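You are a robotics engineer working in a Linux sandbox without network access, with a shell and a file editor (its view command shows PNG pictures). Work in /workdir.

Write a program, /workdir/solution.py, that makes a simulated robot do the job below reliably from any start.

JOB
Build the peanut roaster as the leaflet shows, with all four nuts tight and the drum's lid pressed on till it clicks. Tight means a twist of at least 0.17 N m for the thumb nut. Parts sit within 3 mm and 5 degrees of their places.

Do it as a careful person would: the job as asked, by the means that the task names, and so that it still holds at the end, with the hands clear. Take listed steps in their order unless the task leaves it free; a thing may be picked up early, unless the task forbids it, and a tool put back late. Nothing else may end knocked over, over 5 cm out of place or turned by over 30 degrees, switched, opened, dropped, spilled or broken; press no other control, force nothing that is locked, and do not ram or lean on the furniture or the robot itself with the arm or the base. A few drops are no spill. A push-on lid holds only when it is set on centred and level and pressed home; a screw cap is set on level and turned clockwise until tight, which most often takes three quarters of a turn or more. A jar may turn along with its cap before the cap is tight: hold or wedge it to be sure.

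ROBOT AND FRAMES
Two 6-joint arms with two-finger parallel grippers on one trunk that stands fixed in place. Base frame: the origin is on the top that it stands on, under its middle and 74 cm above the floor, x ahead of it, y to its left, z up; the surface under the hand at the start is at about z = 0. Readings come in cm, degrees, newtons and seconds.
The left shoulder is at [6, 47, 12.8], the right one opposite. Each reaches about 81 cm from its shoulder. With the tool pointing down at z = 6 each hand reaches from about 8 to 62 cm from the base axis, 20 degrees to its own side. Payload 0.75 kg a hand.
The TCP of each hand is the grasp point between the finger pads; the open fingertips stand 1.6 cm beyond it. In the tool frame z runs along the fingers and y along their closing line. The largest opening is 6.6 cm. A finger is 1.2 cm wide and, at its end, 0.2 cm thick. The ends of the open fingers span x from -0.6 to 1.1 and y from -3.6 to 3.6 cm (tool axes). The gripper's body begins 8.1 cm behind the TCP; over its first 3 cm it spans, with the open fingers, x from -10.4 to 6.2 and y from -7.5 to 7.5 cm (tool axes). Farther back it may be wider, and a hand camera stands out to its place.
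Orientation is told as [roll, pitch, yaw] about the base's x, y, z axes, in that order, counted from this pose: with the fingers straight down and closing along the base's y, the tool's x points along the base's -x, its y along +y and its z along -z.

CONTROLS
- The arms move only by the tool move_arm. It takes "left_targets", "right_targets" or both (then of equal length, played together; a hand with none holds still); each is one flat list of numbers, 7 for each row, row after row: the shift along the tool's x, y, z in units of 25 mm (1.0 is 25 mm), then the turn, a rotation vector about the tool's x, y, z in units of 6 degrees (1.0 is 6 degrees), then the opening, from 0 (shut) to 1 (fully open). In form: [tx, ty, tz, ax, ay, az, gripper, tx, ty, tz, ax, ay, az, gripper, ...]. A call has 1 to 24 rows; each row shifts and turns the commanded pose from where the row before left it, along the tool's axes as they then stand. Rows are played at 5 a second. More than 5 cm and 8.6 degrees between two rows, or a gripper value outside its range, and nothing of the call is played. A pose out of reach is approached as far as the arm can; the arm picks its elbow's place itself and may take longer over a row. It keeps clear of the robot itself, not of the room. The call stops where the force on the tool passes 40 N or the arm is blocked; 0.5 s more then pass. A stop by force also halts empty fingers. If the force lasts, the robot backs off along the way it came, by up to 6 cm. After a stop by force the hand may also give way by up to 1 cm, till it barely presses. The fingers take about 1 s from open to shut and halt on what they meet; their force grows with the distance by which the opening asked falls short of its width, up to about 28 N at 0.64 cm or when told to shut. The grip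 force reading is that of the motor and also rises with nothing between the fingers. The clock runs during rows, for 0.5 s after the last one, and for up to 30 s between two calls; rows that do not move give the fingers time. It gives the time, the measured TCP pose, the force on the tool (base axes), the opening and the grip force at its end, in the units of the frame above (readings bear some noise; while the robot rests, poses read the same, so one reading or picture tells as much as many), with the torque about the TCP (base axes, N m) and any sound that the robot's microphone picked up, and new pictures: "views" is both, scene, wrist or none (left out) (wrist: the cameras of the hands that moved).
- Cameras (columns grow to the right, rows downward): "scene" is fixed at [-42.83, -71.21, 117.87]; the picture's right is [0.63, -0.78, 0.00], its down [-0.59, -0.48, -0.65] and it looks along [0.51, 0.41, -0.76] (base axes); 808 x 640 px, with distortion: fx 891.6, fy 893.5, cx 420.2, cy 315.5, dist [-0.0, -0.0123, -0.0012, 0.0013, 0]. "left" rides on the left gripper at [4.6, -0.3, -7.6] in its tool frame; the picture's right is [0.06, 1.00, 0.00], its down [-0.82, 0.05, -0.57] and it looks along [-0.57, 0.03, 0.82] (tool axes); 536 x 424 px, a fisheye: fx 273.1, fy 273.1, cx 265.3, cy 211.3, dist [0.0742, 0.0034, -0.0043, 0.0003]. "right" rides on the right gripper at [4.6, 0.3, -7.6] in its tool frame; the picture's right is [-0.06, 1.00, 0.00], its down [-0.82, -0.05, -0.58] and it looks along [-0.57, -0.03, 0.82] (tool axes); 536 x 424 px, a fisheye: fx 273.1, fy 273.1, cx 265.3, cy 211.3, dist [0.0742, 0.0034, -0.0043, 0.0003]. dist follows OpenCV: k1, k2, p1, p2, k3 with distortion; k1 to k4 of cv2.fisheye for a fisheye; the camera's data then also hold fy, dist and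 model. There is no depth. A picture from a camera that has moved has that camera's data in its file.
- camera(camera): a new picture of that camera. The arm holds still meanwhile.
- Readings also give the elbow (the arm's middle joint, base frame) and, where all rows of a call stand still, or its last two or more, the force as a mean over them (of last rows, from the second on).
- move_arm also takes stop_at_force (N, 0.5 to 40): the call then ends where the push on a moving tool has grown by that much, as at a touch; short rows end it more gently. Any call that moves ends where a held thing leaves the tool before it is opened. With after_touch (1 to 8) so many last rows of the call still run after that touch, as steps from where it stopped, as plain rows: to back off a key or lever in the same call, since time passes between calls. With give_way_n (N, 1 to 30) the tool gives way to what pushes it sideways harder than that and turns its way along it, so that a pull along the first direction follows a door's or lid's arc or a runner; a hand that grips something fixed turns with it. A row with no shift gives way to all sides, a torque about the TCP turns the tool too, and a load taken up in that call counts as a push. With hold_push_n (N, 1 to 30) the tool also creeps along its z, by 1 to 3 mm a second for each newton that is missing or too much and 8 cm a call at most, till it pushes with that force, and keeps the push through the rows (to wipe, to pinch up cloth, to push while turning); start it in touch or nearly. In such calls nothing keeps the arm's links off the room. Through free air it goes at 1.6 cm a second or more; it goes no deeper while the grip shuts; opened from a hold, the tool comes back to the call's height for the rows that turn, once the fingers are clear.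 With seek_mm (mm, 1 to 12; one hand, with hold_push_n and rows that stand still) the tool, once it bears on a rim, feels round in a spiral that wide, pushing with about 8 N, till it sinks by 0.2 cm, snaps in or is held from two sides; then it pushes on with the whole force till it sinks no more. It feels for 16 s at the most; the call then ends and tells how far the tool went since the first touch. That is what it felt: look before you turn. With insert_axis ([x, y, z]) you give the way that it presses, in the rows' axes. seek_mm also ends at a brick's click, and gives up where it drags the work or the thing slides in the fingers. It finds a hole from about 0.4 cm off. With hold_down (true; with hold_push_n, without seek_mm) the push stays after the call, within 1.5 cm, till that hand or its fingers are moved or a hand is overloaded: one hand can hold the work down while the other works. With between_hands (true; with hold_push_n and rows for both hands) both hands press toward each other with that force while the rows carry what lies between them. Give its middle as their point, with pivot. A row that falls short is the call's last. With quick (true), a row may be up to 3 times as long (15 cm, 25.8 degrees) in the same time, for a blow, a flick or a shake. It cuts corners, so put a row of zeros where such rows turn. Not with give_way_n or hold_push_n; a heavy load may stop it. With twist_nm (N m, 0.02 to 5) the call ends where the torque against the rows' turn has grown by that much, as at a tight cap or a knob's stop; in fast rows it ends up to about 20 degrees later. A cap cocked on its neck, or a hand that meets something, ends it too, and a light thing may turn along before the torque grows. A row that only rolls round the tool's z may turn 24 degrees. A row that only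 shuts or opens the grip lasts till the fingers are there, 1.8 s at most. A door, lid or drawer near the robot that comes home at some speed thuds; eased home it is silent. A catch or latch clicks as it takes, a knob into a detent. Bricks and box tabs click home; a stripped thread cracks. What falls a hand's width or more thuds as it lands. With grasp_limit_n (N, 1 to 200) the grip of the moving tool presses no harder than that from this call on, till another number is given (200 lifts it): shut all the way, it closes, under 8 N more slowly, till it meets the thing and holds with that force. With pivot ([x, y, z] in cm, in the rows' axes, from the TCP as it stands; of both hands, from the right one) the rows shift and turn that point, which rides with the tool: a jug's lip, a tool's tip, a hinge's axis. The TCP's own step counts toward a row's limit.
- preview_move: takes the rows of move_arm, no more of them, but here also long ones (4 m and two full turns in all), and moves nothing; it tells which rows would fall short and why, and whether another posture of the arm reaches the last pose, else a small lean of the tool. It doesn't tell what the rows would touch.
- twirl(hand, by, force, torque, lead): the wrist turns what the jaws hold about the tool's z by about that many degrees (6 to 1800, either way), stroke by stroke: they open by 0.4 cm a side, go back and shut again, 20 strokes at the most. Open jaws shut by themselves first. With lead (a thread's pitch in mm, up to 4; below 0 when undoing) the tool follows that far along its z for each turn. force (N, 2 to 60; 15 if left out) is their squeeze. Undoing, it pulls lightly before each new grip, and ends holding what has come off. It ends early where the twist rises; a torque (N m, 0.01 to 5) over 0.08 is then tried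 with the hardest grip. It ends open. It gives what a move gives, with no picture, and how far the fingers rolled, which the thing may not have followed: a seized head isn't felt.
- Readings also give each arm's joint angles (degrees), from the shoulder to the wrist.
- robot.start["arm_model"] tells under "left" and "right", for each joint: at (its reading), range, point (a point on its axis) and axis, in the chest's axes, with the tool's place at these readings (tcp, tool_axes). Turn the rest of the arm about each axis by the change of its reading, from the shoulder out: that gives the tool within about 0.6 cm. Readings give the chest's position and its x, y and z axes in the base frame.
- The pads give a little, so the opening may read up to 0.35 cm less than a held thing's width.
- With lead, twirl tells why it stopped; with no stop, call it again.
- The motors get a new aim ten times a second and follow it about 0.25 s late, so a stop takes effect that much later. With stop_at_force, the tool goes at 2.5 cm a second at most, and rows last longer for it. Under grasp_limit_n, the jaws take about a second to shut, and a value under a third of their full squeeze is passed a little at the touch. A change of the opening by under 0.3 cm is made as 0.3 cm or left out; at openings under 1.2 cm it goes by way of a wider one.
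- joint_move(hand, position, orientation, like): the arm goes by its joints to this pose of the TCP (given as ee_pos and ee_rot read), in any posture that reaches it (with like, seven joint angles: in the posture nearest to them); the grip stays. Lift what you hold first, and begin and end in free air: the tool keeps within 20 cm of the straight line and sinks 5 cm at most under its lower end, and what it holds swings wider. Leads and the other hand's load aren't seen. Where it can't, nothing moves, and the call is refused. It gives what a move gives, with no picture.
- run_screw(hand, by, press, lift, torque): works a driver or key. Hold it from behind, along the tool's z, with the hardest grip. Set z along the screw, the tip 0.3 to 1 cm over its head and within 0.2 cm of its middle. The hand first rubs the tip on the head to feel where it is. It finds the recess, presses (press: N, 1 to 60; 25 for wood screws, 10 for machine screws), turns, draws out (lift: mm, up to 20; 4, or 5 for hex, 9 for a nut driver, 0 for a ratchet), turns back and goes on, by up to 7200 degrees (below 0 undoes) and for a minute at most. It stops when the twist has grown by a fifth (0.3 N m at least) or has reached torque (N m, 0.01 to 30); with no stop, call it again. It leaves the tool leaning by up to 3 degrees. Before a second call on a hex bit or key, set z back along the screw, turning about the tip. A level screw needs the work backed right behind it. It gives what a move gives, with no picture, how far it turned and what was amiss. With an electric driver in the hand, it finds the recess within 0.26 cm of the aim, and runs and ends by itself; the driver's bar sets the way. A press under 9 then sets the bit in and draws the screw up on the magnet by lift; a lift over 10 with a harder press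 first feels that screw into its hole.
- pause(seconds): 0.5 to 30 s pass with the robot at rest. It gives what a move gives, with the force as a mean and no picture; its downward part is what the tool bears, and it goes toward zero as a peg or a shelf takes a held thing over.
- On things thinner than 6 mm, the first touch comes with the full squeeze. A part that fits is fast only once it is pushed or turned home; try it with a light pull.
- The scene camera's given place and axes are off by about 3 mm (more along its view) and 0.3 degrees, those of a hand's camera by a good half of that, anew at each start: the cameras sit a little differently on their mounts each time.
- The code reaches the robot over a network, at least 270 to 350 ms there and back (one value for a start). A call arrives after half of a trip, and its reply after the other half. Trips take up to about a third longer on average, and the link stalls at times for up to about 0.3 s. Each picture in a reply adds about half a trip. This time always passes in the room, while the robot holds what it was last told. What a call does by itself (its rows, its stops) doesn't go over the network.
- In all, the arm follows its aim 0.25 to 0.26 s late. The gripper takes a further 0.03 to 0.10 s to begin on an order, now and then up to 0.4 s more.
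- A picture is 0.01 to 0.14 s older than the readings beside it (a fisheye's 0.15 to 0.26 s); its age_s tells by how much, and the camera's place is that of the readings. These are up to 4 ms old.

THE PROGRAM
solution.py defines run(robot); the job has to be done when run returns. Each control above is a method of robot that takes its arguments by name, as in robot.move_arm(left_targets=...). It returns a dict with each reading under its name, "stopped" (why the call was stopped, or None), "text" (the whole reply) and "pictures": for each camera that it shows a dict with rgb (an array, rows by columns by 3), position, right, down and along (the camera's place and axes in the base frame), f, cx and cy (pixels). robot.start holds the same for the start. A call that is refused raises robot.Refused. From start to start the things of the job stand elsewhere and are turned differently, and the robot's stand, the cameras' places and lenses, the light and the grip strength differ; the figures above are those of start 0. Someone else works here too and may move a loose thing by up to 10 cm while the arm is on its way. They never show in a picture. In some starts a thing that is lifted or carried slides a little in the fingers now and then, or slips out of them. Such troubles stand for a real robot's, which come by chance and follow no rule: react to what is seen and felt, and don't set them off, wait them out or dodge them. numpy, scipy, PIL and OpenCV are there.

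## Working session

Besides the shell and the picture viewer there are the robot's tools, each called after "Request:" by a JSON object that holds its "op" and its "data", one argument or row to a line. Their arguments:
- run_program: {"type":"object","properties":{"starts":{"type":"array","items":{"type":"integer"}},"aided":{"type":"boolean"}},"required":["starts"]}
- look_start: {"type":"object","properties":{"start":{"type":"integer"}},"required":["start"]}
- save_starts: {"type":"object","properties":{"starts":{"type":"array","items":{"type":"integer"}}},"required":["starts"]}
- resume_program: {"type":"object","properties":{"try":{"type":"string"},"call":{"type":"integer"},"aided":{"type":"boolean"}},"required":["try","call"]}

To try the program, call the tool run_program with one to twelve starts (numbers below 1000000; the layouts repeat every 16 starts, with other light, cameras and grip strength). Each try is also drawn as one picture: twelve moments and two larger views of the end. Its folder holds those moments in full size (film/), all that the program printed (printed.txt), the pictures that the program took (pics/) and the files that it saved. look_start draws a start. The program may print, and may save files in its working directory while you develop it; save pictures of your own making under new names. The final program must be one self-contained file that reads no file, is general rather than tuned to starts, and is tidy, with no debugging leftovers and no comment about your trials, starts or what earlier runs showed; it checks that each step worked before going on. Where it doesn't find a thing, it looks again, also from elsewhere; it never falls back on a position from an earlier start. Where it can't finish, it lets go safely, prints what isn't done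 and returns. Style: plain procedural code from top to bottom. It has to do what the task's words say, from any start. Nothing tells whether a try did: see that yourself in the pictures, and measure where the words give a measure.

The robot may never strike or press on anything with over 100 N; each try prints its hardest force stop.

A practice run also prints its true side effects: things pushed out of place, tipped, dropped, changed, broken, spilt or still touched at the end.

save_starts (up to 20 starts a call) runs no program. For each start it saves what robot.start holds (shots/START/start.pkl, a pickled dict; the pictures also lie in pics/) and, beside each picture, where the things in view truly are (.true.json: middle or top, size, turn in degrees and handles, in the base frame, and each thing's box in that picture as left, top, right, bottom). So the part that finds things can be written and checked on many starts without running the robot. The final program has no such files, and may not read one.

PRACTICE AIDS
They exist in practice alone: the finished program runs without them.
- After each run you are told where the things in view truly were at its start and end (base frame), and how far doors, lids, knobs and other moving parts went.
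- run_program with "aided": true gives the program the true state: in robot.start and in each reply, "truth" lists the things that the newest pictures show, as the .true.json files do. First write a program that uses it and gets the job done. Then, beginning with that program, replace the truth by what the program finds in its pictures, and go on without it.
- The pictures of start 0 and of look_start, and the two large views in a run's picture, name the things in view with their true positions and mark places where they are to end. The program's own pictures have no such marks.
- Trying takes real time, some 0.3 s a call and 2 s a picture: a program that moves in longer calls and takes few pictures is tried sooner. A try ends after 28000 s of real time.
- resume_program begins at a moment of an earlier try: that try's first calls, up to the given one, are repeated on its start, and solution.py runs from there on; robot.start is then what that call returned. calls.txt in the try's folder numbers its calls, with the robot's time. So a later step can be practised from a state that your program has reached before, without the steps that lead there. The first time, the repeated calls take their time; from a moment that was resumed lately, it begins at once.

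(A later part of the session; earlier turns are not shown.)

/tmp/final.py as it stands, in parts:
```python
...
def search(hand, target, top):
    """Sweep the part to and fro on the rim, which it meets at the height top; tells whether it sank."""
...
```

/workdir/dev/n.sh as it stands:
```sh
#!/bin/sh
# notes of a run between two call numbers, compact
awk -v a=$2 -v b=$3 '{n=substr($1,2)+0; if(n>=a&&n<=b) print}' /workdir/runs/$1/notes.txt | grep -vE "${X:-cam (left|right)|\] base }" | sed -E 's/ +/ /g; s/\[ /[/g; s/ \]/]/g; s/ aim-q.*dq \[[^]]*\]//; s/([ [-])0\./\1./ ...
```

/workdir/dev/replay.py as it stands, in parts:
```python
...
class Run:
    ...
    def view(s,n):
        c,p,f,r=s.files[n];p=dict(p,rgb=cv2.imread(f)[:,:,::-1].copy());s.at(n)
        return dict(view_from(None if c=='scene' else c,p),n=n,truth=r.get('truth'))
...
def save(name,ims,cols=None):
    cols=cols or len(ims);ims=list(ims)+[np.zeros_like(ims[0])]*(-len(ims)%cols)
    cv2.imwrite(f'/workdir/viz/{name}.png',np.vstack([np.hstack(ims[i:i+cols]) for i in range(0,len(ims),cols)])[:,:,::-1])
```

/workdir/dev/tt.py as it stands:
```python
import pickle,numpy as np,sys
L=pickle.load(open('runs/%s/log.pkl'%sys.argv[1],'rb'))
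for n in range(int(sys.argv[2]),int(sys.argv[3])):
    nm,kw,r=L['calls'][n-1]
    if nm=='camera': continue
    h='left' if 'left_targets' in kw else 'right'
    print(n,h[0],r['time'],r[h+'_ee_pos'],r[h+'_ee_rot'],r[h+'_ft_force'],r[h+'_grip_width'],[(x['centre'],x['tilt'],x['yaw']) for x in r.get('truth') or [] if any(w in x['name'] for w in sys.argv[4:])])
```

View /workdir/viz/a.png

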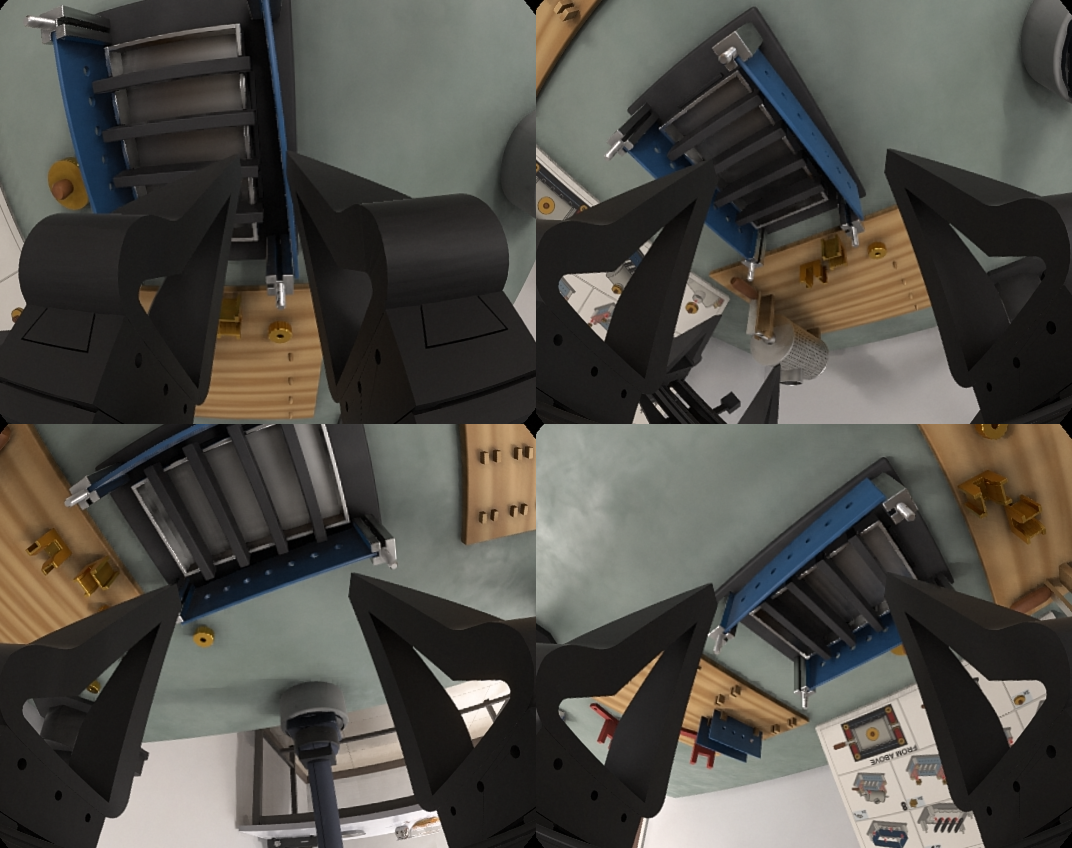

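```bash
cd /workdir && cat > /tmp/a.py <<'E'
import glob,re,numpy as np,collections
np.set_printoptions(suppress=True,precision=2,linewidth=200)
H={"bar": 4.25, "long": 8.35, "short": 5.35, "bridge": 5.8}
D=collections.defaultdict(list)
for f in sorted(glob.glob('runs/02[2-5]*/notes.txt')):
    homes=[];off=None;sc=None
    for l in open(f):
        m=re.search(r'held (\w+) ([\d.]+)',l)
        if m: kind=m[1];s=float(m[2])
        m=re.search(r'  off \[(.*?)\]',l)
        if m: o=np.array(m[1].split(),float)
        if 'ENDS' in l: off=o;sc=s;homes=[]
        m=re.search(r'home \[(.*?)\]',l)
        if m: homes.append(np.array(m[1].split(),float))
        m=re.search(r'RESULT (\w+) ([\d.]+)',l)
        if m and m[1] in H and homes:
            e=lambda v:abs(v[1])+abs(np.radians(v[5]))*H[m[1]]
            D[m[1]].append((e(off),sc,e(homes[0]),e(homes[-1]),float(m[2])));homes=[]
for k,v in D.items():
    v=np.array(v);print(k,len(v))
    for i,n in enumerate(('end off at ENDS','held score','first home','last home','result score')): print('  ',n,np.sort(v[:,i])[:4] if 'score' in n else np.sort(v[:,i])[-6:],np.median(v[:,i]).round(2))
E
python /tmp/a.py;  X='cam (left|right)|\] base |slide |\] q ' W=130 dev/n.sh 025_start17 255 600 | grep -vE "look|reach|shut"| head -170
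```

```text
bar 96
   end off at ENDS [0.14 0.15 0.15 0.16 0.17 0.18] 0.06
   held score [0.41 0.43 0.44 0.44] 0.52
   first home [0.1  0.1  0.11 0.12 0.14 0.15] 0.05
   last home [0.1  0.1  0.11 0.12 0.14 0.15] 0.05
   result score [0.45 0.45 0.45 0.45] 0.56
long 45
   end off at ENDS [0.12 0.14 0.17 0.19 0.22 0.42] 0.05
   held score [0.37 0.45 0.49 0.5 ] 0.58
   first home [0.13 0.14 0.14 0.15 0.17 0.79] 0.06
   last home [0.14 0.15 0.15 0.15 0.16 0.83] 0.06
   result score [0.3  0.48 0.5  0.54] 0.62
short 43
   end off at ENDS [0.25 0.28 0.29 0.31 0.33 0.35] 0.08
   held score [0.46 0.48 0.48 0.51] 0.62
   first home [0.12 0.12 0.13 0.16 0.18 0.2 ] 0.06
   last home [0.13 0.14 0.14 0.14 0.15 0.18] 0.07
   result score [0.48 0.5  0.53 0.54] 0.63
bridge 42
   end off at ENDS [0.18 0.18 0.19 0.2  0.2  0.22] 0.1
   held score [0.49 0.5  0.5  0.5 ] 0.57
   first home [0.13 0.14 0.15 0.16 0.17 0.2 ] 0.07
   last home [0.13 0.14 0.15 0.16 0.17 0.2 ] 0.07
   result score [0.49 0.5  0.51 0.51] 0.57
[257 467s] held long .62 1520 grip change [.07 .05 -.17 -.84 .83 .71] []
[257 467s] off [-.12 -.04 5.25 -.53 1.2 -.4]
[257 467s] ENDS [5.07 5.42]
[262 475s] held long .56 1494 grip change [.05 -.03 .03 -.03 1.04 -.41] []
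[262 475s] off [-.12 -.07 5.21 .48 1.07 -.77]
[262 475s] ENDS [5.05 5.37]
[267 482s] held long .50 1481 grip change [-.14 -.02 .05 -.08 1.09 .03] []
[267 482s] off [.07 -.18 5.26 1.46 1.08 -1.05]
[267 482s] ENDS [5.1 5.42]
[272 490s] held long .62 1521 grip change [.17 .04 -.08 .14 .83 .17] []
[272 490s] off [-.09 .06 5.31 2.69 1.54 -1.56]
[272 490s] ENDS [5.08 5.54]
[277 498s] held long .64 1488 grip change [.03 -.04 -.03 -.08 .55 -.07] []
[277 498s] off [-.14 -.11 5.25 3.2 .92 -.61]
[277 498s] ENDS [5.12 5.39]
[282 507s] held long .56 1144 grip change [-. -.01 .05 .41 .61 .22] []
[282 507s] off [-.04 -.03 5.22 4.49 .67 -1.01]
[282 507s] ENDS [5.12 5.32]
[287 514s] held long .57 1126 grip change [-.03 -.02 .07 .67 -3.89 .4] []
[287 514s] off [.01 -.06 4.73 4.09 -2.55 -.9]
[287 514s] ENDS [5.1 4.37]
[288 518s] TROUBLE the long did not go in
[292 521s] held long .59 1248 grip change [-.04 .04 -.03 -.06 .26 -.97] [.59]
[292 521s] off [.13 -.02 8.77 -.63 .06 1.12]
[293 526s] near [-. .57 6.35 -.15 -.56 .19] [.13 .7 .32 .2 -.71 .03]
[307 545s] held long .54 1128 grip change [.03 -.02 -.01 -.34 .35 -.26] []
[307 545s] off [.22 .12 5.24 -1.42 .21 .96]
[307 545s] ENDS [5.21 5.27]
[312 552s] held long .61 1517 grip change [.01 .01 -.08 -.4 -.76 .27] []
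[312 552s] off [-.09 .13 5.3 -.27 .08 -.33]
[312 552s] ENDS [5.29 5.31]
[317 558s] held long .50 1498 grip change [.03 .04 .04 -.74 .2 .71] []
[317 558s] off [-.07 .01 5.01 .88 -.2 -.76]
[317 558s] ENDS [5.03 4.98]
[322 566s] held long .58 1129 grip change [-.09 -.07 .01 .92 -1.19 -.21] []
[322 566s] off [-.04 .1 4.97 .01 -1.28 .35]
[322 566s] ENDS [5.16 4.79]
[327 574s] held long .59 1109 grip change [.05 -.02 .03 .47 -.51 .47] []
[327 574s] off [-.13 -.01 4.83 -1.02 -.93 -.07]
[327 574s] ENDS [4.97 4.7]
[332 582s] held long .59 1083 grip change [-. .01 .05 .84 -.12 .17] []
[332 582s] off [-.14 -.04 4.54 -1.47 -1.05 -.23]
[332 582s] ENDS [4.69 4.38]
[334 587s] home [-.16 -.05 3.92 .18 -.55 -1.12] [-5.9, -7.4, 6.1] ([4.2, 11.2], 7, 92.0)
[335 588s] home [-.14 -.07 3.91 -.1 -.77 -1.19] [-4.6, -7.1, 16.3] ([4.2, 11.2], 7, 92.0)
[336 590s] TROUBLE the long did not go in
[340 593s] held long .58 1296 grip change [-.01 .02 .03 -.19 -5.48 -1.37] [.59]
[340 593s] off [.47 .2 8.97 -.02 -5.81 1.73]
[343 596s] held long .58 1279 grip change [-.03 .05 -.04 -.66 .39 .14] []
[343 596s] off [-.02 -.01 8.82 .18 .16 .05]
[344 602s] near [-.21 .54 5.3 .15 .63 -.11] [.06 .45 .28 .28 -.78 -.39]
[358 621s] held long .62 1526 grip change [.12 .03 -.16 -.67 .81 .39] []
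[358 621s] off [-.18 .01 5.12 -1.01 1.55 -.38]
[358 621s] ENDS [4.89 5.34]
[363 629s] held long .55 1510 grip change [-.03 -.02 .03 -.58 .07 .27] []
[363 629s] off [-.02 -.09 5.17 .56 .37 -1.2]
[363 629s] ENDS [5.11 5.22]
[368 637s] held long .54 1518 grip change [.01 -.02 -.02 -. .39 -.06] []
[368 637s] off [-.02 .08 5.15 1.1 .4 -.28]
[368 637s] ENDS [5.09 5.21]
[373 644s] held long .62 1517 grip change [-.03 .01 .02 -.48 -1.01 -.1] []
[373 644s] off [.04 .12 5.16 .94 .17 .35]
[373 644s] ENDS [5.14 5.19]
[378 650s] held long .61 1498 grip change [-.02 -.03 -.02 .04 .06 .03] []
[378 650s] off [-.1 .03 4.58 1.15 .73 -.39]
[378 650s] ENDS [4.48 4.69]
[380 656s] home [-.07 .07 3.04 .31 .17 -.33] [-.3, -1.7, 1.8] ([3.7, 9.1], 1, 92.0)
[381 657s] home [-.08 .06 1.48 .43 .16 -.32] [-.6, -.8, 1.7] ([2.1, 7.5], 1, 92.0)
[382 659s] home [-.03 .07 .29 .25 .03 -.39] [-.5, -.5, 8.7] ([1.0, 6.2], 0, 92.0)
[383 660s] home [-.01 .05 .27 .16 -.07 -.4] [-1.4, -2.1, 13.7] ([1.0, 6.1], 0, 92.0)
[384 662s] TROUBLE the long did not go in
[390 671s] held long .61 1622 grip change [-.07 .02 -.03 .62 1.41 -.77] [.61]
[390 671s] off [.04 .17 8.29 -.66 1.3 1.05]
[391 676s] near [-.18 .41 6.04 -.31 -.11 -.13] [-.04 .71 .13 .43 -.52 -.24]
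[402 691s] held long .61 1521 grip change [.04 -.03 .07 -.67 1.1 .18] []
[402 691s] off [-.11 -. 5.11 -.3 1.05 -.49]
[402 691s] ENDS [4.95 5.26]
[407 698s] held long .61 1505 grip change [.05 -.02 -.02 -.01 .09 -.14] []
[407 698s] off [-.03 -.05 5.08 .69 -.03 -.83]
[407 698s] ENDS [5.08 5.08]
[412 706s] held long .62 1542 grip change [-.01 .02 -.05 .76 .54 .81] []
[412 706s] off [-.08 -.04 5.1 .8 .17 -.81]
[412 706s] ENDS [5.07 5.13]
[417 714s] held long .58 1140 grip change [-.01 -. .05 .79 -1.43 -.03] []
[417 714s] off [-.01 .1 4.91 .76 -1.11 -.09]
[417 714s] ENDS [5.08 4.75]
[422 722s] held long .58 1133 grip change [.03 -.03 .06 .66 -2.12 .27] []
[422 722s] off [.02 .01 4.69 -.21 -2.34 -.11]
[422 722s] ENDS [5.03 4.34]
[427 730s] held long .58 1102 grip change [-.01 .01 .03 .77 -1.05 .27] []
[427 730s] off [-.12 -. 4.02 -.54 -2.57 -.44]
[427 730s] ENDS [4.39 3.64]
[429 735s] home [-.1 -.08 2.99 -.18 .05 -1.02] [-.1, .8, .8] ([3.8, 9.1], 2, 92.0)
[430 736s] home [-.07 -.05 2.26 .02 .06 -1.14] [-1.5, -2.0, 4.4] ([3.1, 8.4], 2, 92.0)
[431 738s] home [-.07 -.03 1.48 .12 .06 -1.08] [-2.5, -1.8, 4.8] ([2.3, 7.5], 1, 92.0)
[432 739s] home [-.05 . .61 .24 -.04 -1.01] [-2.3, -3.0, 4.1] ([1.5, 6.6], 1, 92.0)
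[433 740s] home [-.04 -.01 .27 .16 -.15 -1.] [-.2, .6, 2.2] ([1.1, 6.2], 1, 92.0)
[434 742s] home [-.04 -.01 .26 .16 -.15 -1.] [.0, -1.2, 4.2] ([1.1, 6.2], 1, 92.0)
[435 744s] TROUBLE the long did not go in
[442 754s] WIDE .55 [.8 1.75 2.15]
[442 754s] held long .47 1466 grip change [-.3 -.06 .84 -.34 16.78 -.53] [.49]
[442 754s] off [-.5 .46 4.85 1.34 17.88 -2.37]
[442 754s] TROUBLE the long has slid in the fingers
[444 761s] STOPPED move_arm stopped in row 2 (right hand): the force on the tool passed its limit at 40 N (the readings are from a
[445 763s] TROUBLE the right arm did not arrive: stopped in row 2 (right hand): the force on the tool passed its limit at 40 N (th
[449 766s] held long .66 691 grip change [1.03 -. 1.52 -1.13 -5.06 -.18] [.68]
[449 766s] TROUBLE the long has slid in the fingers
[452 769s] held long .63 670 grip change [-.16 -.06 -.05 -.16 1.4 -.18] [.66]
[471 803s] held long .61 1784 grip change [.16 -.08 -.07 .2 -.21 .26] [.6]
[471 803s] off [-.13 .12 7.92 .09 -.42 .22]
[472 808s] near [.06 .52 5.47 -.06 -.09 -.17] [.21 -.97 -.75 -.05 .2 -.33]
[476 813s] held long .62 1614 grip change [-. -.01 -.04 .27 2.8 .66] []
[476 813s] off [-.54 .21 4.67 -1.06 3.21 -.96]
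[476 813s] ENDS [4.2 5.13]
[477 816s] TROUBLE the long did not go in
[483 827s] held long .62 1650 grip change [.03 .07 .03 -.11 .28 -.68] [.63]
[483 827s] off [-.1 .26 7.94 .5 .47 -.03]
[484 832s] near [.05 .56 5.54 .04 -.13 .1] [.05 -.78 -1.17 .2 .59 -.43]
[488 836s] held long .58 1682 grip change [.03 -.06 -.15 -.12 3.94 .75] []
[488 836s] off [-.6 .22 4.73 -.87 3.79 -1.22]
[488 836s] ENDS [4.18 5.28]
[489 840s] TROUBLE the long did not go in
[495 852s] held long .64 1933 grip change [.05 .06 .08 .06 .2 -.85] [.64]
[495 852s] off [.11 .21 7.63 .57 -.11 .82]
[496 858s] near [-.04 .64 5.65 .22 -.01 .02] [.12 -.93 -.95 .07 .39 -.14]
[500 862s] held long .53 1834 grip change [.04 -.02 -.05 -.03 5.51 .56] []
[500 862s] off [-.72 .27 4.54 -.59 5.48 -.53]
[500 862s] ENDS [3.74 5.34]
[501 865s] TROUBLE the long did not go in
[507 878s] held long .64 1932 grip change [-.04 .03 -.01 -.18 .46 -.74] [.65]
[507 878s] off [.15 .21 7.71 .61 .23 .91]
[508 884s] near [-.01 .51 5.61 .27 -.08 -.12] [.16 -.91 -1.1 .11 .64 -.24]
[511 886s] held long .56 1839 grip change [-.08 -.04 .37 -.21 3.52 .17] []
[511 886s] off [-.57 .63 4.76 1.18 3.39 -.02]
[511 886s] ENDS [4.27 5.26]
[512 890s] TROUBLE the long did not go in
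[518 902s] held long .66 1929 grip change [.06 .03 -.17 .06 -3.6 .11] [.66]
[518 902s] off [.34 .42 7.92 -.09 -3.8 .11]
[521 906s] held long .61 1905 grip change [.02 .02 -.15 .37 -.02 -.12] []
[521 906s] off [-.06 .22 8.18 -.1 -. -.29]
[522 911s] near [.05 .48 5.54 .01 -.07 .2] [.21 -.88 -1.28 -.01 .76 .03]
[526 916s] held long .55 1818 grip change [.04 -.02 -.01 -.25 3.9 .34] []
[526 916s] off [-.6 .27 4.7 .08 4.03 -.74]
[526 916s] ENDS [4.11 5.28]
[527 919s] TROUBLE the long did not go in
[533 938s] held long .73 1266 grip change [.03 -.03 .32 .05 2.43 -.43] [.66]
[547 963s] held long .61 1482 grip change [.35 .06 -.2 1.03 1.8 .55] [.63]
[547 963s] off [.41 .01 8.6 1.3 -1.58 .06]
[548 968s] near [-.12 .64 5.76 .04 .09 .2] [.18 -.22 -.27 .41 -.51 -.14]
[551 970s] held long .64 1683 grip change [-.02 .06 -.03 -.13 -4.4 .13] []
[551 970s] off [-.52 .54 4.62 .4 5. -.09]
[551 970s] ENDS [3.9 5.35]
[552 974s] TROUBLE the long did not go in
[558 986s] held long .71 1700 grip change [-.16 -.09 .09 -.89 -.74 -.51] [.74]
[558 986s] off [.06 .06 8.13 -.89 .61 .46]
[559 992s] near [.04 .68 5.82 . -.13 .21] [.04 -.35 -.09 .34 -.54 .07]
[565 998s] held long .66 1703 grip change [.04 .02 -.02 .97 1.62 -.42] []
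[565 998s] off [.24 -.03 5.08 -1.73 -.9 1.18]
[565 998s] ENDS [5.21 4.95]
[570 1006s] held long .66 1647 grip change [.03 -.01 -.02 -1.19 3.01 .05] []
[570 1006s] off [-.03 -.07 4.55 -1.94 -2.55 .]
[570 1006s] ENDS [4.92 4.18]
[575 1014s] held long .64 1655 grip change [-. .01 -.02 -.53 .52 .32] []
[575 1014s] off [-.03 -.06 4.55 -2.06 -2.76 .06]
[575 1014s] ENDS [4.95 4.15]
[580 1022s] held long .64 1645 grip change [.01 -.01 -.01 -.79 .97 .41] []
[580 1022s] off [-.02 -.06 4.53 -2.47 -3.03 .09]
[580 1022s] ENDS [4.97 4.09]
[585 1031s] held long .66 1607 grip change [.03 -.02 -.03 -1.6 .93 .11] []
[585 1031s] off [-.01 -.01 4.57 -4.22 -3.45 .2]
```

```bash
cd /workdir && X='\] base |\] q ' W=140 dev/n.sh 025_start17 238 262; X='\] base |\] q ' W=140 dev/n.sh 025_start17 323 334; cat > /tmp/a.py <<'E'
exec(open('dev/replay.py').read())
R=Run('025_start17')
save('a',[R.view(n)['lens']['rgb'] for n in (266,267,331,332)],2)
E
python /tmp/a.py
```

```text
[244 448s] cam right .61 3347 [-.05 -. -.06 -.3 -.15 .21]
[244 448s] cam left .57 3795 [.06 -.07 -. -.03 -.28 -.44]
[244 448s] held long .66 1647 grip change [-.09 .06 -.18 1.35 .29 -.06] [.63]
[244 448s] off [.14 .01 9.03 -1.82 -.33 -.18]
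[245 453s] near [-.04 .44 5.94 -.17 -.18 .01] [-.07 .78 .01 .51 -.38 -.13]
[246 454s] slide None 4.75 -> [-.02 .46 5.51 .18 .13 -.27] F [-.8, .1, 1.1] ([6.3, 11.6], 2, 91.0)
[247 455s] slide None 4.75 -> [-.09 .49 5.34 .37 .34 -.21] F [-3.4, -4.5, 1.1] ([6.2, 11.3], 2, 91.0)
[248 456s] slide None 4.75 -> [-.09 .49 5.34 .37 .34 -.21] F [-2.7, -4.0, 1.5] ([6.2, 11.3], 2, 91.0)
[249 458s] slide [. .25 .] 4.89 -> [-.03 .22 5.33 -.58 .3 -.1] F [1.5, 1.7, 1.2] ([6.2, 11.3], 1, 92.0)
[250 460s] slide [. -.25 .] 4.89 -> [-.06 -.13 5.31 -1.52 .36 .21] F [-.3, 1.0, 1.4] ([6.1, 11.3], 0, 92.0)
[251 461s] slide [.1 -.25 .] 4.83 -> [.14 -.25 5.37 -1.54 -.04 -.59] F [-.7, -.5, 1.0] ([6.1, 11.4], 1, 91.0)
[252 463s] slide [.1 .25 .] 4.83 -> [-.15 .08 5.18 -.57 .41 .01] F [.2, 1.1, .0] ([6.0, 11.2], 1, 92.0)
[253 464s] slide [-.1 .25 .] 4.77 -> [-.2 .18 5.21 -.2 .52 -.18] F [-1.1, -1.4, -.5] ([6.1, 11.2], 1, 91.0)
[254 466s] slide [-.1 -.25 .] 4.77 -> [-. -.15 5.2 -1.14 .18 -.27] F [-1.2, -.3, 1.2] ([6.0, 11.2], 0, 91.0)
[255 467s] slide [.03 -.25 .] 4.71 -> [.06 -.1 5.14 -1.53 .36 .12] F [-1.2, -.1, 2.3] ([6.0, 11.1], 0, 91.0)
[257 467s] cam right .58 3604 [-.01 .01 .01 -.27 .03 .02]
[257 467s] cam left .56 3735 [.09 -.06 -.01 . -.28 -.58]
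[257 467s] held long .62 1520 grip change [.07 .05 -.17 -.84 .83 .71] []
[257 467s] off [-.12 -.04 5.25 -.53 1.2 -.4]
[257 467s] ENDS [5.07 5.42]
[258 471s] slide [.17 .13 -.89] 4.95 -> [-.04 -.05 5.29 .07 .63 -.8] F [-4.5, -5.7, -.8] ([6.0, 11.2], 1, 91.0)
[259 473s] slide [.17 -.13 .89] 4.95 -> [-.01 -.07 5.3 .12 .24 -.18] F [-2.5, -5.0, 8.9] ([6.0, 11.2], 2, 91.0)
[260 475s] slide [.17 .13 -.89] 4.95 -> [. -.09 5.33 .57 .04 -1.02] F [-3.9, -8.2, -.1] ([6.0, 11.2], 2, 91.0)
[262 475s] cam right .58 3486 [-.02 . -.03 -.26 -.07 -.07]
[262 475s] cam left .56 3741 [.09 -.09 -.01 -.01 -.27 -.66]
[262 475s] held long .56 1494 grip change [.05 -.03 .03 -.03 1.04 -.41] []
[262 475s] off [-.12 -.07 5.21 .48 1.07 -.77]
[262 475s] ENDS [5.05 5.37]
[323 570s] slide [-.17 .13 .89] 4.31 -> [-.11 .11 4.94 -.2 -.89 .58] F [-3.3, -2.7, -.7] ([5.5, 11.2], 2, 92.0)
[324 572s] slide [-.17 -.13 -.89] 4.31 -> [-.02 -.03 4.91 -.46 -.81 -.59] F [-5.3, -7.1, 2.2] ([5.4, 11.1], 2, 92.0)
[325 574s] slide [-.17 .13 .89] 4.31 -> [-.13 .07 4.86 -.71 -.42 .52] F [-2.2, -1.3, -.8] ([5.4, 11.1], 2, 92.0)
[327 574s] cam right .57 3637 [-.03 -.01 -.06 -.21 .03 -.02]
[327 574s] cam left .56 3755 [.06 -.08 -.03 -.01 -.28 -.64]
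[327 574s] held long .59 1109 grip change [.05 -.02 .03 .47 -.51 .47] []
[327 574s] off [-.13 -.01 4.83 -1.02 -.93 -.07]
[327 574s] ENDS [4.97 4.7]
[328 577s] slide [-.17 .13 .89] 4.05 -> [-.16 . 4.83 -.91 -1.03 .16] F [2.6, 3.1, 1.7] ([5.4, 11.1], 2, 92.0)
[329 579s] slide [-.17 -.13 -.89] 4.05 -> [-.11 -.1 4.6 -.69 -.92 -1.05] F [-3.5, -4.2, -.6] ([5.2, 10.9], 2, 92.0)
[330 582s] slide [-.17 .13 .89] 4.05 -> [-.2 . 4.54 -.72 -.92 .23] F [.8, 3.1, -3.3] ([5.1, 10.8], 2, 92.0)
[332 582s] cam right .55 3687 [-.02 .01 -.02 -.07 .04 -.02]
[332 582s] cam left .56 3755 [.08 -.07 -.02 . -.27 -.66]
[332 582s] held long .59 1083 grip change [-. .01 .05 .84 -.12 .17] []
[332 582s] off [-.14 -.04 4.54 -1.47 -1.05 -.23]
[332 582s] ENDS [4.69 4.38]
[334 587s] home [-.16 -.05 3.92 .18 -.55 -1.12] [-5.9, -7.4, 6.1] ([4.2, 11.2], 7, 92.0)
```

View /workdir/viz/a.png

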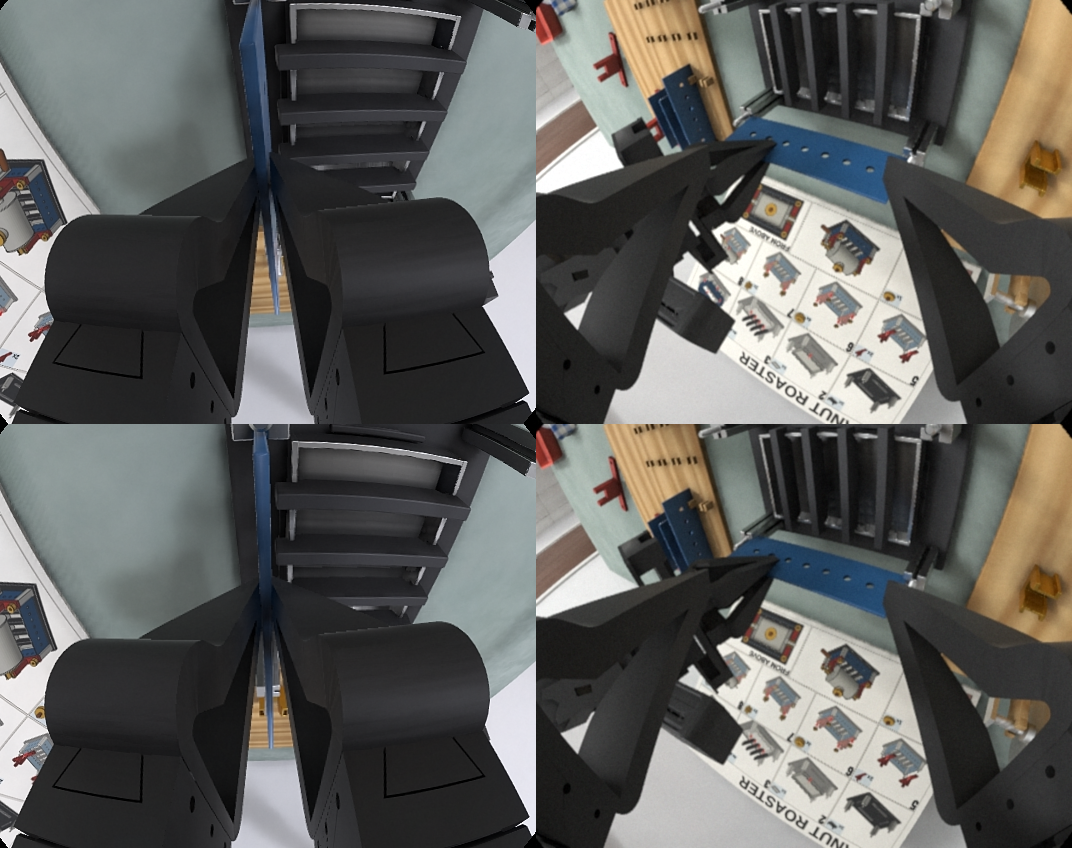

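```bash
cd /workdir && for r in "470 477" "495 501" "507 512" "547 552"; do X='\] base ' W=140 dev/n.sh 025_start17 $r; done; python dev/tt.py 025_start17 470 476 "long side" base | cut -c1-220; python dev/tt.py 025_start17 433 446 "long side" base | cut -c1-220; grep -A8 "def panel_shape" src/b_models.py
```

```text
[471 803s] cam left .54 3301 [-. -.05 -.07 -.08 -.14 .31]
[471 803s] cam right .52 3404 [.06 -.02 .04 -.07 -.42 -.23]
[471 803s] held long .61 1784 grip change [.16 -.08 -.07 .2 -.21 .26] [.6]
[471 803s] off [-.13 .12 7.92 .09 -.42 .22]
[472 808s] near [.06 .52 5.47 -.06 -.09 -.17] [.21 -.97 -.75 -.05 .2 -.33]
[473 811s] slide None 4.75 -> [-.06 .49 5.07 .6 .27 .2] F [-5.0, 5.1, 11.8] ([6.2, 11.3], 1, 94.0)
[474 813s] slide [. .25 .] 4.62 -> [-.44 .26 4.47 -.5 .4 -.54] F [.8, .0, 4.1] ([5.3, 11.3], 3, 93.0)
[476 813s] cam left .52 3674 [.01 -.04 -.04 -.09 -.06 .19]
[476 813s] cam right .52 3241 [.04 .01 .03 -.1 -.46 -.21]
[476 813s] held long .62 1614 grip change [-. -.01 -.04 .27 2.8 .66] []
[476 813s] off [-.54 .21 4.67 -1.06 3.21 -.96]
[476 813s] ENDS [4.2 5.13]
[477 816s] TROUBLE the long did not go in
[495 852s] cam left .55 3321 [-.03 -. . -.03 .16 .12]
[495 852s] cam right .49 3592 [-.06 .02 -.07 .4 .25 .01]
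[495 852s] held long .64 1933 grip change [.05 .06 .08 .06 .2 -.85] [.64]
[495 852s] off [.11 .21 7.63 .57 -.11 .82]
[496 858s] near [-.04 .64 5.65 .22 -.01 .02] [.12 -.93 -.95 .07 .39 -.14]
[497 860s] slide None 4.75 -> [-.22 .62 5.16 .67 .22 .2] F [-2.1, 4.5, 12.4] ([6.2, 11.3], 1, 94.0)
[498 862s] slide [. .25 .] 4.71 -> [-.44 .27 4.15 -.4 -.03 -.03] F [1.0, .3, 2.1] ([4.7, 11.4], 5, 93.0)
[500 862s] cam left .48 3383 [-.02 -. .03 -.07 .35 .1]
[500 862s] cam right .50 3409 [-.07 .03 -.07 .32 .15 .02]
[500 862s] held long .53 1834 grip change [.04 -.02 -.05 -.03 5.51 .56] []
[500 862s] off [-.72 .27 4.54 -.59 5.48 -.53]
[500 862s] ENDS [3.74 5.34]
[501 865s] TROUBLE the long did not go in
[507 878s] cam left .52 3164 [. .04 .05 .14 .28 -.03]
[507 878s] cam right .49 3585 [-.05 .01 -.05 .26 .18 -.06]
[507 878s] held long .64 1932 grip change [-.04 .03 -.01 -.18 .46 -.74] [.65]
[507 878s] off [.15 .21 7.71 .61 .23 .91]
[508 884s] near [-.01 .51 5.61 .27 -.08 -.12] [.16 -.91 -1.1 .11 .64 -.24]
[509 886s] slide None 4.75 -> [-.34 .65 4.93 1.03 -.13 .12] F [-2.7, 2.0, 2.5] ([5.8, 11.3], 2, 94.0)
[511 886s] cam left .49 2752 [-.02 .03 .07 .21 .19 .01]
[511 886s] cam right .50 3373 [-.03 .02 -.05 .23 .1 -.]
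[511 886s] held long .56 1839 grip change [-.08 -.04 .37 -.21 3.52 .17] []
[511 886s] off [-.57 .63 4.76 1.18 3.39 -.02]
[511 886s] ENDS [4.27 5.26]
[512 890s] TROUBLE the long did not go in
[547 963s] cam right .62 3222 [-.02 -.01 -.09 .19 -.29 .02]
[547 963s] cam left .52 2512 [.02 -.03 -.06 .06 -.11 .14]
[547 963s] held long .61 1482 grip change [.35 .06 -.2 1.03 1.8 .55] [.63]
[547 963s] off [.41 .01 8.6 1.3 -1.58 .06]
[548 968s] near [-.12 .64 5.76 .04 .09 .2] [.18 -.22 -.27 .41 -.51 -.14]
[549 970s] slide None 4.75 -> [-.21 .62 4.86 .46 .6 .16] F [-2.3, -1.9, 2.1] ([4.7, 11.4], 5, 94.0)
[551 970s] cam right .61 3388 [-.02 -.02 -.05 .44 -.05 -.09]
[551 970s] cam left .51 2495 [.02 -.03 -.04 .02 -.03 .02]
[551 970s] held long .64 1683 grip change [-.02 .06 -.03 -.13 -4.4 .13] []
[551 970s] off [-.52 .54 4.62 .4 5. -.09]
[551 970s] ENDS [3.9 5.35]
[552 974s] TROUBLE the long did not go in
472 l 808.5 [37.6, 6.97, 10.37] [2.4, 31.7, 98.4] [0.8, 0.6, 0.1] 0.24 [([32.5, 2.4, 4.1], 0, -86.0), ([37.8, 2.8, 9.1], 0, 94.0), ([42.0, -21.2, 3.6], 0, 0.0)]
473 l 811.0 [37.66, 6.88, 9.95] [3.2, 32.0, 99.2] [-5.0, 5.1, 11.8] 0.24 [([32.5, 2.4, 4.1], 0, -86.0), ([37.8, 2.7, 8.8], 1, 94.0), ([42.0, -21.2, 3.6], 0, 0.0)]
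474 l 812.6 [37.9, 6.53, 9.33] [1.9, 32.2, 97.8] [0.8, 0.0, 4.1] 0.24 [([32.5, 2.4, 4.1], 0, -86.0), ([38.0, 2.3, 8.3], 3, 93.0), ([42.0, -21.2, 3.6], 0, 0.0)]
433 r 740.4 [36.48, 0.64, 5.79] [2.6, -11.9, 93.8] [-0.2, 0.6, 2.2] 0.24 [([30.7, 3.1, 4.1], 0, -88.0), ([36.5, 3.3, 3.7], 1, 92.0), ([42.0, -21.2, 3.6], 0, 0.0)]
434 r 741.5 [36.48, 0.64, 5.78] [2.6, -11.9, 93.8] [0.0, -1.2, 4.2] 0.24 [([30.7, 3.1, 4.1], 0, -88.0), ([36.5, 3.3, 3.7], 1, 92.0), ([42.0, -21.2, 3.6], 0, 0.0)]
435 r 743.5 [34.78, 1.14, 12.5] [3.5, -9.9, 96.6] [-8.3, -5.1, -30.3] 0.56 [([30.0, 3.3, 6.2], 16, -85.0), ([35.1, 3.8, 9.4], 15, 94.0), ([42.0, -21.2, 3.6], 0, 0.0)]
436 l 746.8 [33.6, 42.23, 23.32] [-0.2, 0.1, -9.9] [3.0, 0.0, 1.4] 6.56 [([30.0, 3.3, 6.2], 15, -86.0), ([35.2, 3.8, 9.3], 14, 93.0), ([42.0, -21.2, 3.6], 0, 0.0)]
437 l 750.9 [26.3, 11.9, 16.12] [-0.8, -43.5, -38.9] [0.5, -0.2, 1.8] 6.56 [([30.0, 3.3, 6.2], 15, -86.0), ([35.2, 3.7, 9.3], 14, 93.0), ([42.0, -21.2, 3.6], 0, 0.0)]
438 r 752.0 [35.02, 1.22, 14.18] [4.4, -9.4, 97.3] [-10.6, -10.3, -32.7] 0.56 [([30.6, 3.1, 7.2], 19, -86.0), ([35.5, 3.8, 10.6], 18, 93.0), ([42.0, -21.2, 3.6], 0, 0.0)]
439 r 753.6 [37.88, 0.36, 11.98] [3.6, -10.7, 93.5] [22.3, 29.1, 3.5] 0.24 [([32.5, 2.4, 4.1], 0, -86.0), ([37.9, 2.7, 7.4], 10, 92.0), ([42.0, -21.2, 3.6], 0, 0.0)]
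443 l 760.8 [33.54, 42.07, 23.24] [0.1, -0.3, -10.3] [-0.5, -0.3, -3.1] 6.56 [([32.5, 2.4, 4.1], 0, -86.0), ([37.9, 2.6, 7.2], 12, 91.0), ([42.0, -21.2, 3.6], 0, 0.0)]
444 r 761.9 [37.75, 0.2, 11.8] [4.1, -11.2, 92.3] [-4.8, -6.3, -2.3] 0.24 [([32.5, 2.4, 4.1], 0, -86.0), ([37.7, 2.3, 7.2], 15, 92.0), ([42.0, -21.2, 3.6], 0, 0.0)]
445 r 762.9 [38.07, 0.49, 12.58] [2.7, -11.1, 93.6] [-4.9, -7.1, -3.1] 0.24 [([32.5, 2.4, 4.1], 0, -86.0), ([38.0, 2.6, 8.0], 16, 92.0), ([42.0, -21.2, 3.6], 0, 0.0)]
def panel_shape(half, holes):
    rims = [(circle(0.28, side * 0.15, 1, (2.0 * i - holes + 1, 2.37), 12), np.array([0.0, side, 0.0]))
            for side in (-1, 1) for i in range(holes)]
    return make_shape([box(-half, half, -0.15, 0.15, 0, 5.1)], rims, 0.2)


def bridge_shape():
    prong = extrude([(1.16, 3.77), (2.07, 3.77), (2.07, 6), (1.16, 6)], -0.68, 0.68, 1)
    rims = [(circle(0.355, z, 2, (x, 0), 16), UP * way) for x in (-POST_Y, POST_Y) for z, way in ((0, -1), (0.75, 1))]
```

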